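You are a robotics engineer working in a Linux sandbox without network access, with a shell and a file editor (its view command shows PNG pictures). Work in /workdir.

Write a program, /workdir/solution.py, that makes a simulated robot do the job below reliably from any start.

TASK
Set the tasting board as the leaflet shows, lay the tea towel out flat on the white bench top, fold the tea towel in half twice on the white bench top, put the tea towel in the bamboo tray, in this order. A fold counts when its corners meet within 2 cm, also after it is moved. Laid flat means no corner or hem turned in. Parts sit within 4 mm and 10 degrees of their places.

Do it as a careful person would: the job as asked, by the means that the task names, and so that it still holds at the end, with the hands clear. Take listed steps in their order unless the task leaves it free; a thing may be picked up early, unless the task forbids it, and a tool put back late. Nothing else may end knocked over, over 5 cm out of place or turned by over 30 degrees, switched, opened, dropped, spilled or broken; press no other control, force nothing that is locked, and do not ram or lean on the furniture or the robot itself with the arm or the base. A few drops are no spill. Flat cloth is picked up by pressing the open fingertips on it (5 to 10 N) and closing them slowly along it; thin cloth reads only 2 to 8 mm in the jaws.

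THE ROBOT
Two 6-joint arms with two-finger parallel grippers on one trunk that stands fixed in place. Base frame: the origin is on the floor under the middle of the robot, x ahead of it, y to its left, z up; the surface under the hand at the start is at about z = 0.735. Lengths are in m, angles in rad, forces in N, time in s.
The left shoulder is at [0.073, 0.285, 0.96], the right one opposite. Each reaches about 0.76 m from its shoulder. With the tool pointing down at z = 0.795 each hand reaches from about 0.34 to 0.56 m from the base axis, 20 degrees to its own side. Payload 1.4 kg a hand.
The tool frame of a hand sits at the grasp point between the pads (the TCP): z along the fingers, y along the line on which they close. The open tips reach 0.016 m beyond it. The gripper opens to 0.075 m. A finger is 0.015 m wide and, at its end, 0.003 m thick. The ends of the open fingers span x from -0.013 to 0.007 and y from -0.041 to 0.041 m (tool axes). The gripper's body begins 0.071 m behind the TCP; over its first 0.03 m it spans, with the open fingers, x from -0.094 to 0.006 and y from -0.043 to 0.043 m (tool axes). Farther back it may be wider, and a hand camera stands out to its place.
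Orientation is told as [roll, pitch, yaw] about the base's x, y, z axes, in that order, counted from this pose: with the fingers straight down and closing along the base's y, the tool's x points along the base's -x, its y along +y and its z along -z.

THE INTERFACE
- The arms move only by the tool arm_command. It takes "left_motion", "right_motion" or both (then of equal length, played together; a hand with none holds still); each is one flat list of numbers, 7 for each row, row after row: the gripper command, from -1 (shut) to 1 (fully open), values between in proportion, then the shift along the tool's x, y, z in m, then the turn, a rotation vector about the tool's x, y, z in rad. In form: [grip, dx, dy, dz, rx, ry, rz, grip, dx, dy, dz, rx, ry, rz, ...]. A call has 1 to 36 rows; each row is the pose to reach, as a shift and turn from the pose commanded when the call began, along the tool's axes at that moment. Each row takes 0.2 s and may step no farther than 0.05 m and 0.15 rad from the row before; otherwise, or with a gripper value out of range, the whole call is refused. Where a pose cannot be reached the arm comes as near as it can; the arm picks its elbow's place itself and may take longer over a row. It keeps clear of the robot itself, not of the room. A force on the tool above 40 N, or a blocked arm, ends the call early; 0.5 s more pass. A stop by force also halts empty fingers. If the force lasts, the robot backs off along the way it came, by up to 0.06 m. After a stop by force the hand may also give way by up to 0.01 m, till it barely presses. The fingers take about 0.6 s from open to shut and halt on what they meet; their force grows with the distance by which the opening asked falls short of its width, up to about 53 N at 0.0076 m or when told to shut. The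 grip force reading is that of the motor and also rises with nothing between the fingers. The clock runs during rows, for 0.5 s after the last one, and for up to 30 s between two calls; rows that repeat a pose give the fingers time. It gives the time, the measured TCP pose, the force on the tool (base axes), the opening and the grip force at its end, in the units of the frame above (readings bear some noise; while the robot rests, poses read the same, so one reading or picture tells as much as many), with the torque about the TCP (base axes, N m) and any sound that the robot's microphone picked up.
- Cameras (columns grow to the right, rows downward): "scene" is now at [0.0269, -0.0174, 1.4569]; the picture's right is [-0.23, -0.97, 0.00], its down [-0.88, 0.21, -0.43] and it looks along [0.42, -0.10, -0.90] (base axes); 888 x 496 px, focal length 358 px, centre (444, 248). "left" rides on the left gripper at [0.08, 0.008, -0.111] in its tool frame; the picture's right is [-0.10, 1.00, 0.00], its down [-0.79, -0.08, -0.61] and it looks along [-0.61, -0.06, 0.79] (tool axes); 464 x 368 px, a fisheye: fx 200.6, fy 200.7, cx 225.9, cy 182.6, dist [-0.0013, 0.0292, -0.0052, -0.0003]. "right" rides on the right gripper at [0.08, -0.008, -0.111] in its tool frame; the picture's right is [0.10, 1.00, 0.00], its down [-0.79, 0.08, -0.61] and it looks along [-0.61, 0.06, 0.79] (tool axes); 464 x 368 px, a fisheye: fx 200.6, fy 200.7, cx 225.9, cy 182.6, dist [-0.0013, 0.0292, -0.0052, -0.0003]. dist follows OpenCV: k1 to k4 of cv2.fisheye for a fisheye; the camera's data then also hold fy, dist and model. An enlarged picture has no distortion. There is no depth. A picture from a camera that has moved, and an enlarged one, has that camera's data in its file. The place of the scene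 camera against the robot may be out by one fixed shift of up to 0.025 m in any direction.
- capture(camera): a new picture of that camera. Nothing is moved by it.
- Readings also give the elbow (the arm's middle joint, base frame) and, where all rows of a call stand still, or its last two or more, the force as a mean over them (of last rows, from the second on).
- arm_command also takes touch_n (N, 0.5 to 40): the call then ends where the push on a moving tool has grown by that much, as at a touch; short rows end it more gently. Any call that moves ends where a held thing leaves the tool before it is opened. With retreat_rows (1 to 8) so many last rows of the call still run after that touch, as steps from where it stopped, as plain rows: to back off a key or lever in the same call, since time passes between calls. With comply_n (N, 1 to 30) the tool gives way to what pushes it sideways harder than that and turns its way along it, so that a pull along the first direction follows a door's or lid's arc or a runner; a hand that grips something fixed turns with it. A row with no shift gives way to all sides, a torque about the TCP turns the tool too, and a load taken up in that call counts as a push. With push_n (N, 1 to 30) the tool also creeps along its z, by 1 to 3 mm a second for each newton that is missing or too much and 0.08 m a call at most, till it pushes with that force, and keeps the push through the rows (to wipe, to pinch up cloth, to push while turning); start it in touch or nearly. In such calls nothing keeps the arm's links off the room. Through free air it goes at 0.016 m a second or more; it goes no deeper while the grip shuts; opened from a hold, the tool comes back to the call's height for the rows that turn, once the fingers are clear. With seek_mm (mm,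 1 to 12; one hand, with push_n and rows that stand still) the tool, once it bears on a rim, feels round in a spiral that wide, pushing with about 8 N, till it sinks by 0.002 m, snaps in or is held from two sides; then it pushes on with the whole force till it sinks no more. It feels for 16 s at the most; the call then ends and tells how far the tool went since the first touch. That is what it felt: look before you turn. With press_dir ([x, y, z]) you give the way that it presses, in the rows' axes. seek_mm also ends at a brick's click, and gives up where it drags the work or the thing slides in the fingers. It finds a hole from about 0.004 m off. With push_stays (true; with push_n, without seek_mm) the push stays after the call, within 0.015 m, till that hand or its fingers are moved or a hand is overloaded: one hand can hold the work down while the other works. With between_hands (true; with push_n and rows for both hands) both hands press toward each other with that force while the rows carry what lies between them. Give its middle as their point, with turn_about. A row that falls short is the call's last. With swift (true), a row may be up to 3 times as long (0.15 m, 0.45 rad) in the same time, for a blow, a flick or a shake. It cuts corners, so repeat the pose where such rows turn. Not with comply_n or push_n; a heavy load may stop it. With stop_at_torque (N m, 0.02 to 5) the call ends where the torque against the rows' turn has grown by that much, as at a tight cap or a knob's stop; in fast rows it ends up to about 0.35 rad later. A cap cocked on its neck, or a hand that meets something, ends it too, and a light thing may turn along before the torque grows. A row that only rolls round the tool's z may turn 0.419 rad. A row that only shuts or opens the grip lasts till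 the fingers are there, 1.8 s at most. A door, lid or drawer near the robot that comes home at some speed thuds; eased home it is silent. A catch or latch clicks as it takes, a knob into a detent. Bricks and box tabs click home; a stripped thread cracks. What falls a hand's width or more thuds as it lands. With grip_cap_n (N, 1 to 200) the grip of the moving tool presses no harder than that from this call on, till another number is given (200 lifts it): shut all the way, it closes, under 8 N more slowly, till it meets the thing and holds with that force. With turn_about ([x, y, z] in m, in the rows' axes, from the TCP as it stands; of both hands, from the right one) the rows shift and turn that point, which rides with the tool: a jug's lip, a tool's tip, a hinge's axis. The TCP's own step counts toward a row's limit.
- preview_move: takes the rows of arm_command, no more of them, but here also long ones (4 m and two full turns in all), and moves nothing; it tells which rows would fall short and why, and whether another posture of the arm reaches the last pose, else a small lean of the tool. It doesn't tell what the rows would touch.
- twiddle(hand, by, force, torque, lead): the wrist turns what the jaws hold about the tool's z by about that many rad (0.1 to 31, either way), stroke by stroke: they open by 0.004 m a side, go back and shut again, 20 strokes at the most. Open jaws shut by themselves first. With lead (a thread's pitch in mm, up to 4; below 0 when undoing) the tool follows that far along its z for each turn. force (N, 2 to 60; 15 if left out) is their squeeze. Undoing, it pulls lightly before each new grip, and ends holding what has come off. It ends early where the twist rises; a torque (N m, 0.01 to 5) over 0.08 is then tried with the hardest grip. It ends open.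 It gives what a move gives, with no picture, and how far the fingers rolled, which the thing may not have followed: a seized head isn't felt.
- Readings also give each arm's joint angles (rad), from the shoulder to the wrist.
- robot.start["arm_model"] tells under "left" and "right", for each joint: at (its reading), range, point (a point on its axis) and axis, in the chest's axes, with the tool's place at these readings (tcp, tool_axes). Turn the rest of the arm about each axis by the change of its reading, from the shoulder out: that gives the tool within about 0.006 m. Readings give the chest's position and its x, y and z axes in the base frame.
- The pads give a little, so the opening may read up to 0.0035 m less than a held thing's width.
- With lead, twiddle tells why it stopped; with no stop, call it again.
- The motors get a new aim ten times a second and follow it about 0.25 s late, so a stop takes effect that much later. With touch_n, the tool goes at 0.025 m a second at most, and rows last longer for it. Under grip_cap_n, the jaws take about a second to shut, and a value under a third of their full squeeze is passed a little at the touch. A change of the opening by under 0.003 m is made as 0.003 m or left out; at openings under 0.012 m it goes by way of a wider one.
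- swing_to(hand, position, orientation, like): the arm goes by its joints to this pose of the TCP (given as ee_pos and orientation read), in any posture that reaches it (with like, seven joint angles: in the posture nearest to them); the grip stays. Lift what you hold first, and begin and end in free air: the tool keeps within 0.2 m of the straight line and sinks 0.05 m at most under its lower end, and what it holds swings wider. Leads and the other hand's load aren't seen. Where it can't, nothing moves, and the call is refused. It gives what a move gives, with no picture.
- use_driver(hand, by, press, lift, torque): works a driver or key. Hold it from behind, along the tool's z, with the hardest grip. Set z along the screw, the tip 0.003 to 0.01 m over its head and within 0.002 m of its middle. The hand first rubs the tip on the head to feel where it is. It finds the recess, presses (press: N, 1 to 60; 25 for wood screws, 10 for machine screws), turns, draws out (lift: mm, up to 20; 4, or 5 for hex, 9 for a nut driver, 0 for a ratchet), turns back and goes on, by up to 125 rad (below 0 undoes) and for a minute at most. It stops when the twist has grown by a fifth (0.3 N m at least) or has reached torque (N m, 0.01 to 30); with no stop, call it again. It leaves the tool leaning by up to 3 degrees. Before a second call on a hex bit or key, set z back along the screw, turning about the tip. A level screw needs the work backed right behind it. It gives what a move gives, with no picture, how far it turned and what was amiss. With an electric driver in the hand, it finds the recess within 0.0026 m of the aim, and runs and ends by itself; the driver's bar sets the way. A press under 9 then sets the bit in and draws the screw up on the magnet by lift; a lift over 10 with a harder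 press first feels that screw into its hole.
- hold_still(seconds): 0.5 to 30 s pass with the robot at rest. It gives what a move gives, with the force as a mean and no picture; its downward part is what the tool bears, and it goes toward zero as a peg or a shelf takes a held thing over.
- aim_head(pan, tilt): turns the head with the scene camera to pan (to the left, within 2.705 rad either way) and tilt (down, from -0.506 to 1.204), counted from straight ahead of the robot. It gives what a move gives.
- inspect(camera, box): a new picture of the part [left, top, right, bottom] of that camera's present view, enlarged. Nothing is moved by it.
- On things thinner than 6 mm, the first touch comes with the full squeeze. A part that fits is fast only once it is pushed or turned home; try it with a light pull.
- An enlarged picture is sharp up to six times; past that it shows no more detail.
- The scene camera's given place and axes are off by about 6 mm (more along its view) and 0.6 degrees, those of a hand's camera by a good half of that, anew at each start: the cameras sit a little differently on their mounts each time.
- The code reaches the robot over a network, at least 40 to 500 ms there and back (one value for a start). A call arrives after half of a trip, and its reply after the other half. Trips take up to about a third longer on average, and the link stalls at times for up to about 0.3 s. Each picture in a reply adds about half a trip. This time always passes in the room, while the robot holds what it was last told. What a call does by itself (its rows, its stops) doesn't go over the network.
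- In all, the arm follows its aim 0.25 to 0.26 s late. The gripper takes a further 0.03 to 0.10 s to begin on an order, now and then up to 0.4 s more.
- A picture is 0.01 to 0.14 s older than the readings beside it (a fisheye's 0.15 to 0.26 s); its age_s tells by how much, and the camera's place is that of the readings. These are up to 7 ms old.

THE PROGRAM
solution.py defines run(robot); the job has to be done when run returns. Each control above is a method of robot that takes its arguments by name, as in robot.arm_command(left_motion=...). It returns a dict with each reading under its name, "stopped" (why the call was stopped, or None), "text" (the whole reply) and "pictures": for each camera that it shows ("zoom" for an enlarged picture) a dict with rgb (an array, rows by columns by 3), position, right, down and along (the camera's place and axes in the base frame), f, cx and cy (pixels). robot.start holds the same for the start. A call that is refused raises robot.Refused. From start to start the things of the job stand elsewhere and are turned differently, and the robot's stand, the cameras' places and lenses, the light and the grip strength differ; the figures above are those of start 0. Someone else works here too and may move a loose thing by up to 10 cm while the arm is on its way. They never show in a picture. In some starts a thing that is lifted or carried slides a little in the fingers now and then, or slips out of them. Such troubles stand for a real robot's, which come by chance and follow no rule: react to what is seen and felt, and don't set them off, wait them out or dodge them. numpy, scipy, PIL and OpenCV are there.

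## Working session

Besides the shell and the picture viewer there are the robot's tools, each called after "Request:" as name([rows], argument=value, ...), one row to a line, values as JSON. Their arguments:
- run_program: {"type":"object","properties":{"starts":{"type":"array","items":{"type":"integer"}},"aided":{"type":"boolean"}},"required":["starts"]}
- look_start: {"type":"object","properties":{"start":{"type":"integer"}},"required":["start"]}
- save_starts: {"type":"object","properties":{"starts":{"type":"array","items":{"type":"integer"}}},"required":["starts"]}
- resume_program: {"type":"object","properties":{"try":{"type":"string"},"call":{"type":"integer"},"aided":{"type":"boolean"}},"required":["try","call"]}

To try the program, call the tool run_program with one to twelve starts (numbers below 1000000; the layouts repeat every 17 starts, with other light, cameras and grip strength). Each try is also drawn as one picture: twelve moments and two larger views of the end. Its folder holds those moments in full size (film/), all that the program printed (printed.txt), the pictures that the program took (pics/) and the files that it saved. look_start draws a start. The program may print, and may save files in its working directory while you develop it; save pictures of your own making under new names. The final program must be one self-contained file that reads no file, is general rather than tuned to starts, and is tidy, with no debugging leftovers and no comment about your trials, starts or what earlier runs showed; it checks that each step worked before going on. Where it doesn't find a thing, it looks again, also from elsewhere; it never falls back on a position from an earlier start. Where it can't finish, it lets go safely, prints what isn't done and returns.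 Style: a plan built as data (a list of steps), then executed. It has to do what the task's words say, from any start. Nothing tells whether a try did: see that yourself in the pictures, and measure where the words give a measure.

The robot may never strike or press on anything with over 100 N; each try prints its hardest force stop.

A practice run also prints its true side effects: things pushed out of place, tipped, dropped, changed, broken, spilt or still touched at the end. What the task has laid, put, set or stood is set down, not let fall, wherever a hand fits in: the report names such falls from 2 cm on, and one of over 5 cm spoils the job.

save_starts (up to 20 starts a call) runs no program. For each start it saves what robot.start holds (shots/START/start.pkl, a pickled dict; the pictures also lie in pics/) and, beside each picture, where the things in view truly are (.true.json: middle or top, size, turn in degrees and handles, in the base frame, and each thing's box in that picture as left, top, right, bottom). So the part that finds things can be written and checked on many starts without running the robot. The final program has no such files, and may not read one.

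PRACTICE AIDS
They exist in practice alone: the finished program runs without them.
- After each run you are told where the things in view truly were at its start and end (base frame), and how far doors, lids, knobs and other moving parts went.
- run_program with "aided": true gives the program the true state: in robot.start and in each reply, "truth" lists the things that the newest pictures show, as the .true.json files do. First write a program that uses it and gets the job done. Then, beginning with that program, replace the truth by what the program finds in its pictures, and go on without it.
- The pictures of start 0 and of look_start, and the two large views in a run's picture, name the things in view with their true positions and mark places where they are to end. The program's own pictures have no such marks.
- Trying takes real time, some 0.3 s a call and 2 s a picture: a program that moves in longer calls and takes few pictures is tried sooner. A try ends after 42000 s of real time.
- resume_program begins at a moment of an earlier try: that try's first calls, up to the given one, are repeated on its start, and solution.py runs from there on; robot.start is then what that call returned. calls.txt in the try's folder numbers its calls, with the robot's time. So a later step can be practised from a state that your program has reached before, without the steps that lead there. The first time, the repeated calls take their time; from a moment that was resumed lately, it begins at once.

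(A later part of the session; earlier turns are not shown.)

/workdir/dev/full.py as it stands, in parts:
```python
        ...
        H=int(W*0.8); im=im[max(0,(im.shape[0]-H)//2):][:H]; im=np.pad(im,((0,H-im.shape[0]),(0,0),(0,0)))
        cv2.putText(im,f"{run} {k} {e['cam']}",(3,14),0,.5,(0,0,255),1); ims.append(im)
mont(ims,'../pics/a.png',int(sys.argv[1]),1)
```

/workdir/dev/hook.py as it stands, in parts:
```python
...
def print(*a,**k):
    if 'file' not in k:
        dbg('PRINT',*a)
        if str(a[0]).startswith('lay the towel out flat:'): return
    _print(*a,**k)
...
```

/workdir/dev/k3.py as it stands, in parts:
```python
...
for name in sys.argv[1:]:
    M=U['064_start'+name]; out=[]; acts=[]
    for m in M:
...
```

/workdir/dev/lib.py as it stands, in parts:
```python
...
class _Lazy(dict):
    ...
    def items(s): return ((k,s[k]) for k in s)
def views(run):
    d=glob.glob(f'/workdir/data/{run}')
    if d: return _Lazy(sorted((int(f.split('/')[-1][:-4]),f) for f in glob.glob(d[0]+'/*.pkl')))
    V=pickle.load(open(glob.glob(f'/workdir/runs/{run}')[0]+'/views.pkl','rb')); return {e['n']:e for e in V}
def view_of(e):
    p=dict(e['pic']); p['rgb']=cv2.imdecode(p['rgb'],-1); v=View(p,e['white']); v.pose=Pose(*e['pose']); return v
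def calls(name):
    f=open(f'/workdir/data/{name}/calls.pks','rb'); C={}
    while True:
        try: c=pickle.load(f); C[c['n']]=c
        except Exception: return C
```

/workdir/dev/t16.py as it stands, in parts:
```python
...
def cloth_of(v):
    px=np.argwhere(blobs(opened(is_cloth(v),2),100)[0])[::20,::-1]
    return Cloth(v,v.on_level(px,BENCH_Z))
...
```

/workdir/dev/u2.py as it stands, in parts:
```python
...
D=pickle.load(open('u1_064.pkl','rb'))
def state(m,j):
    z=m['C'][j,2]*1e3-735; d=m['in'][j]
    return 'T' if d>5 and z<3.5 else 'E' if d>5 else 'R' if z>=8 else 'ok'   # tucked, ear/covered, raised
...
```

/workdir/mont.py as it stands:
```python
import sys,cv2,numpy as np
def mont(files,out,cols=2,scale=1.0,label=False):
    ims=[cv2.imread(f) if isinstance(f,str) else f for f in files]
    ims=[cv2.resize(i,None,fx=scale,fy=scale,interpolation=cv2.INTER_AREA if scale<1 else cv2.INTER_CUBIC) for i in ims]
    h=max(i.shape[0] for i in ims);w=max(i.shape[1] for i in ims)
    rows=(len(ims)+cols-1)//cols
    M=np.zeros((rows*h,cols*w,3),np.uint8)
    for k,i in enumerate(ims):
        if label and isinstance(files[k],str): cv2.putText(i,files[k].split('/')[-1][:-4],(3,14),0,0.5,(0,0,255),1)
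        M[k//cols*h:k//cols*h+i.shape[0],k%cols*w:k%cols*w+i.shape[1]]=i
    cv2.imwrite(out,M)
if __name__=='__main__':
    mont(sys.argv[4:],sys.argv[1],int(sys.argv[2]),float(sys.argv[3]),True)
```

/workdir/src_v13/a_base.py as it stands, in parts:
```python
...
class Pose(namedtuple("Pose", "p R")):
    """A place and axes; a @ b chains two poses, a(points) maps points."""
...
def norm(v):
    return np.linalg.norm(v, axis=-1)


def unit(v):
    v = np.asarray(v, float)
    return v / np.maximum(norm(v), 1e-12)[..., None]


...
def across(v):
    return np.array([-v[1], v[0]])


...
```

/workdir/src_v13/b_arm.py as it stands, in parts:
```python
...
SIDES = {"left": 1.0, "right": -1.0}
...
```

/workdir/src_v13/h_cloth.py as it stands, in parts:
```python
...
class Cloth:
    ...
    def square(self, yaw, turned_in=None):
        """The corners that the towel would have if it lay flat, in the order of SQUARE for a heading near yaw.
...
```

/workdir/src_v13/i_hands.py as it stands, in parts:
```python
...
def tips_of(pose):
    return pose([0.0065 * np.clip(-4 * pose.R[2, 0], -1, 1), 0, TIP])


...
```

```bash
cd /workdir/runs; for s in 240 241 243 244 245 248 249; do grep -E "TRUE (down \[|round)" 064_start$s/dbg.txt | python3 -c "
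import sys,re
o=[]
for l in sys.stdin:
    w=l.split(); a=re.findall(r'\[([^\[\]]*)\]',l); p=[float(x) for x in a[0].split()]; F=[float(x) for x in a[1].split(',')]
    o.append((' | '+w[0]+' ' if w[3]=='down' else '')+'%.1f/%.0f'%(p[2],F[2]))
print($s,*o)"; done; cd ../dev; python3 - <<'EOF'
from lib import *
ims=[]
for run,n in (('241',795),('243',1351),('243',2392),('249',1576),('240',826),('244',1302),('244',2831),('249',2289)):
    V=views('064_start'+run); k=min(k for k in V if k>n+2); e=V[k]; v=view_of(e); im=np.clip(v.rgb[...,::-1]*260,0,255).astype(np.uint8)[40:260,110:350][::-1,::-1]
    im=cv2.resize(im,None,fx=1.6,fy=1.6,interpolation=cv2.INTER_CUBIC); cv2.putText(im,f"{run} {k}",(3,14),0,.55,(0,0,255),1); ims.append(im)
mont(ims,'../pics/a.png',4,1)
EOF
```

```text
240  | 826 -1.2/6 1.9/-2 2.0/-2 1.1/0
241  | 795 0.7/8 2.8/-1 1.7/-2 1.6/-1  | 2071 2.1/10 3.0/-3 2.3/-1 2.1/-1  | 3179 -11.2/4 3.0/0 1.8/-1 1.0/-2
243  | 1326 0.4/7 3.1/-3 2.3/-1 2.6/0  | 1351 6.1/11 2.8/-3 2.6/-2 2.0/-2  | 2392 6.6/10 2.2/-0 3.0/-2 2.9/-1
244  | 641 -3.5/7 4.6/0 3.8/-2 2.1/2  | 1302 -5.7/8 2.3/0 2.6/-1 2.9/-1  | 1877 0.7/8 2.4/-2 4.5/2 5.1/2  | 2831 -2.2/6 2.4/-3 2.1/-2 3.3/-1
245  | 2898 -2.8/5 2.0/-3 3.1/-2 3.7/-1
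248  | 1058 0.8/9 2.7/-1 3.4/-2 4.0/-1  | 1844 -2.9/6 3.6/-3 2.2/-1 2.8/-1
249  | 1576 5.0/8 1.9/-2 1.5/-1 1.5/-3  | 2289 -2.0/6 1.7/-2 1.9/-2 2.3/-2  | 3521 -2.1/7 6.3/-2 1.7/-3 1.9/-1
```

View /workdir/pics/a.png

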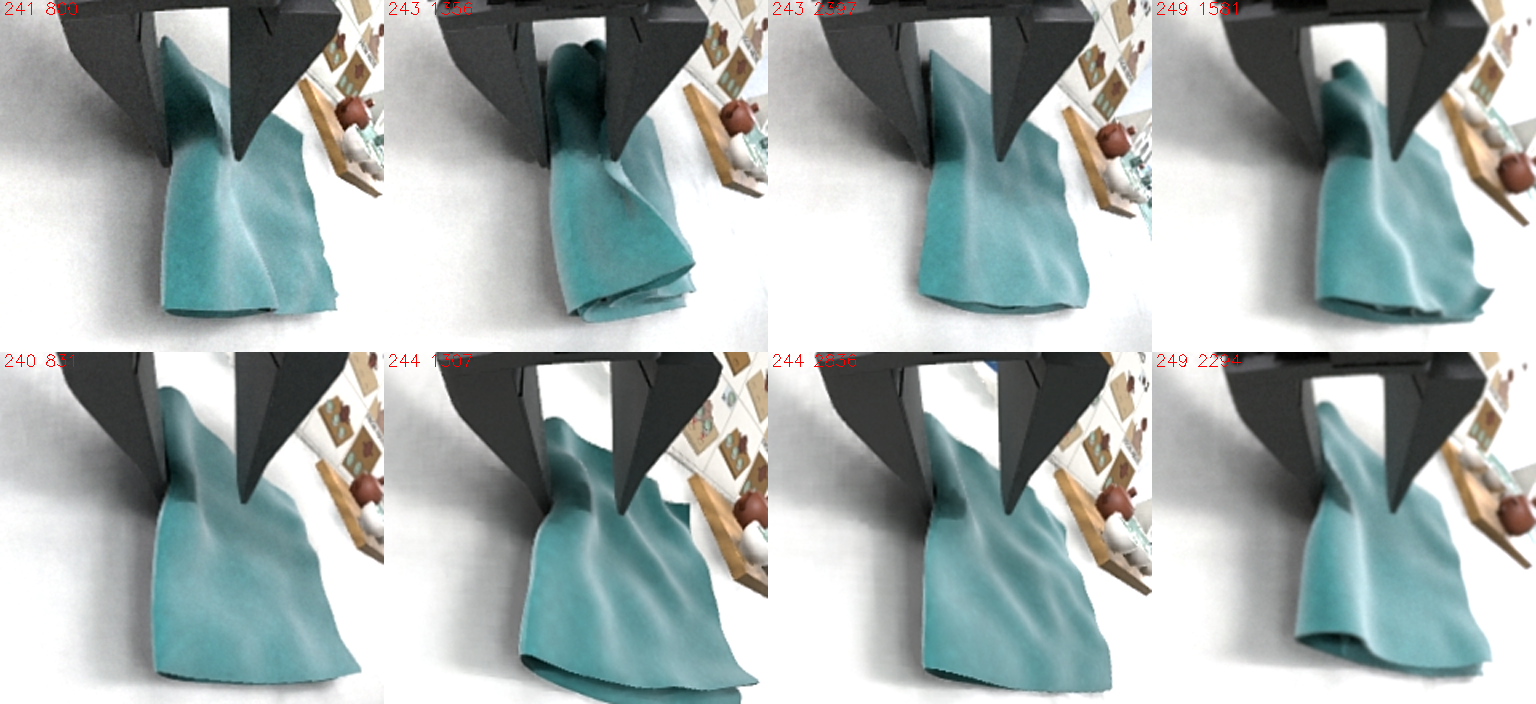

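```bash
cd /workdir/dev; cat > k9.py <<'EOF'
from u2 import *
from t16 import cloth_of
rows=[]
for name,M in D.items():
    I=[i for i,m in enumerate(M) if m['tag']=='look']; V=views(name)
    for a,b in zip(I,I[1:]):
        S=M[a+1:b]; tags=[m['tag'] for m in S]
        if tags!=['pressed','stroked','ironed','crimp','crimp','crimp'] or 'in' not in M[a]: continue
        h=min(SIDES,key=lambda h:S[1]['tools'][h][0][2]); P,Q=[Pose(*S[i]['tools'][h]) for i in(0,1)]; s=np.sign((Q.p-P.p)@P.R[:,1]); o=s*unit(P.R[:2,1])
        j=np.argmin(norm(M[a]['S'][:,:2]-tips_of(Q)[:2]-0.036*o))
        if state(M[a],j) not in 'RE' or S[2]['C'][j,2]>0.7405: continue
        c=cloth_of(view_of(V[M[a]['n']])); sq=c.square(0.0,1 if M[a]['open']<0.88 else None); T=S[2]['S'][j,:2]; k=np.argmin(norm(sq-T)); sides=unit(np.roll(sq,-1,0)-sq); axes=np.array([sides[k-1],-sides[k]])
        nearest=c.line[np.argmin(norm(c.line-sq[k]))]; d=unit(axes.sum(0))
        E=[sq[k],np.linalg.solve(axes,(c.line[norm(c.line-nearest)<0.03]@axes.T).max(0))]
        rel=(c.line-nearest)@axes.T
        for lo,hi in((0.02,0.045),(0.03,0.06),(0.04,0.08)):
            E.append(nearest+np.linalg.solve(axes,[np.median(rel[(-rel[:,1-i]>lo)&(-rel[:,1-i]<hi)&(np.abs(rel[:,i])<0.05),i]) for i in(0,1)]))
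        rows.append([k in(1,2)]+[(e-T)@d*1e3 for e in E]+[(e-T)@across(d)*1e3 for e in E]+[(tips_of(Q)[:2]+0.036*o-sq[k])@d*1e3])
R=np.array(rows)
for far in(0,1):
    r=R[R[:,0]==far,1:]; m=np.nanmedian(r,0); print(far,len(r),m.round(1),(1.48*np.nanmedian(np.abs(r-m),0)).round(1),np.nanpercentile(np.abs(r-m),90,0).round(),sep='\n')
EOF
python3 k9.py; grep -n "def fit_pose" -A48 ../src/*.py | head -70
```

```text
0
27
[ 14.9  13.7  14.1  14.4  15.2  -1.5   0.6  -0.1  -0.3  -0.8 -19.7]
[4.1 4.3 5.1 5.7 3.7 9.1 7.  6.7 6.8 7.6 1.9]
[11. 10. 12. 12. 13. 15. 11. 13. 12. 14.  4.]
1
32
[ 10.3  11.1  10.7  12.1  13.   -3.2  -1.1  -1.4  -0.7  -2.1 -17. ]
[4.2 6.3 6.3 6.1 5.4 7.6 3.9 5.2 4.7 5.5 2.8]
[ 8.  7.  9. 10. 10.  9.  9.  8.  9.  8.  4.]
../src/c_view.py:233:def fit_pose(views, edges_of, guess, slack, reaches, hidden=None, near=0.0005):
../src/c_view.py-234-    """Moves a thing's pose till its edges lie on those in the pictures.
../src/c_view.py-235-
../src/c_view.py-236-    slack: how far the guess may be out (shift along, then turn about the base's axes).
../src/c_view.py-237-    reaches: how far to look for the edges in each round. share: the part of them that came near."""
../src/c_view.py-238-    slack = np.maximum(np.asarray(slack, float), 1e-7)
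../src/c_view.py-239-    hidden = hidden or [None] * len(views)
../src/c_view.py-240-    x, share = np.zeros(6), 0.0
../src/c_view.py-241-
../src/c_view.py-242-    def moved(x):
../src/c_view.py-243-        return Pose(guess.p + x[:3], rot(x[3:]) @ guess.R)
../src/c_view.py-244-
../src/c_view.py-245-    for reach in reaches:
../src/c_view.py-246-        pose = moved(x)
../src/c_view.py-247-        found = [(view, *find_edge(view, pose, edge, reach, mask))
../src/c_view.py-248-                 for view, mask in zip(views, hidden) for edge in edges_of(pose.inverse()(view.pose.p), reach)]
../src/c_view.py-249-        if sum(len(f[1]) for f in found) < 10:
../src/c_view.py-250-            return Fit(pose, 0.0)
../src/c_view.py-251-
../src/c_view.py-252-        def misses(x):
../src/c_view.py-253-            pose = moved(x)
../src/c_view.py-254-            return np.concatenate([np.sum((view.project(pose(points)) - pixels) * normals, 1)
../src/c_view.py-255-                                   * norm(pose(points) - view.pose.p) / view.focal[0]
../src/c_view.py-256-                                   for view, points, normals, pixels, _ in found])
../src/c_view.py-257-
../src/c_view.py-258-        noise = max(0.00012, reach / 12)
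../src/c_view.py-259-        for width in (4, 2, 1, 1):
../src/c_view.py-260-            miss = misses(x)
../src/c_view.py-261-            slope = np.stack([(misses(x + 1e-5 * e) - miss) / 1e-5 for e in np.eye(6)], 1)
../src/c_view.py-262-            weight = 0.2 / (1 + (miss / (2 * width * noise)) ** 2) ** 2 / noise ** 2
../src/c_view.py-263-            x = x - np.linalg.solve(slope.T @ (slope * weight[:, None]) + np.diag(slack ** -2),
../src/c_view.py-264-                                    slope.T @ (weight * miss) + x / slack ** 2)
../src/c_view.py-265-        close = max(near, 0.7 * norm(guess.p - views[0].pose.p) / views[0].focal[0])
../src/c_view.py-266-        share = np.sum(np.abs(misses(x)) < close) / max(sum(f[4] for f in found), 20)
../src/c_view.py-267-    return Fit(moved(x), min(share, 1.0))
```

```bash
cd /workdir/dev; cat > k10.py <<'EOF'
from u2 import *
A=[];B=[];I_=[];Pn=[]
for name,M in D.items():
    C=calls(name); ks=np.array(sorted(C))
    Fz=lambda m,h:C[ks[ks<=m['n']][-1]]['st'][h+'_contact_force'][2]
    for i,m in enumerate(M[:-1]):
        n=M[i+1]
        for h in SIDES:
            P,Q=Pose(*m['tools'][h]),Pose(*n['tools'][h])
            if P.p[2]>0.77: continue
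            d=(tips_of(Q)-tips_of(P))[:2]; y=unit(P.R[:2,1]); j=np.argmin(norm(m['S'][:,:2]-P.p[:2])); o=y*np.sign(y@(P.p[:2]-m['S'][:,:2].mean(0)))
            row=[d@o*1e3,(n['w'][h]-m['w'][h])*500,(n['S'][j]-m['S'][j])[:2]@o*1e3,(n['S'][j-2]-m['S'][j-2])[:2]@o*1e3,Fz(m,h),Fz(n,h),(Q.R[2,1]-P.R[2,1])*(o@y)*1e3]
            if m['tag']=='down' and n['tag']=='opened' and n['open']>0.85: (A if abs(o[0])>0.93 else B).append(row)
            if m['tag']=='pressed' and n['tag']=='stroked': I_.append(row)
            if m['tag']=='pressed' and n['tag']=='shut' and m['open']>0.7 and abs(d@o)>0.004: Pn.append(row)
print('hand, half opening, own corner, opposite corner, F0, F1, outer rise')
for nm,r in(('smooth hem',A),('smooth corner',B),('stroke',I_),('pinch',Pn)): r=np.array(r); print(nm,len(r),np.median(r,0).round(1),r.std(0).round(1))
EOF
python3 k10.py
```

```text
hand, half opening, own corner, opposite corner, F0, F1, outer rise
smooth hem 193 [ 29.4  20.3  48.4   4.1   7.6   7.8 -42. ] [ 4.6  0.4  9.3  7.9  1.3  1.4 16.6]
smooth corner 57 [ 24.6  22.4  42.4   1.    7.4   7.1 -36.8] [ 6.8  1.7 17.3  6.7  1.6  1.4 24.2]
stroke 183 [ 17.   30.2  -1.1   0.    8.4   8.2 -35.2] [ 2.   0.5 13.7  6.3  1.4  1.3  9.6]
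pinch 520 [ -9.8 -20.2 -26.2   8.   10.   10.6  33.3] [ 3.1  1.   9.8  6.7  3.   3.1 12.5]
```

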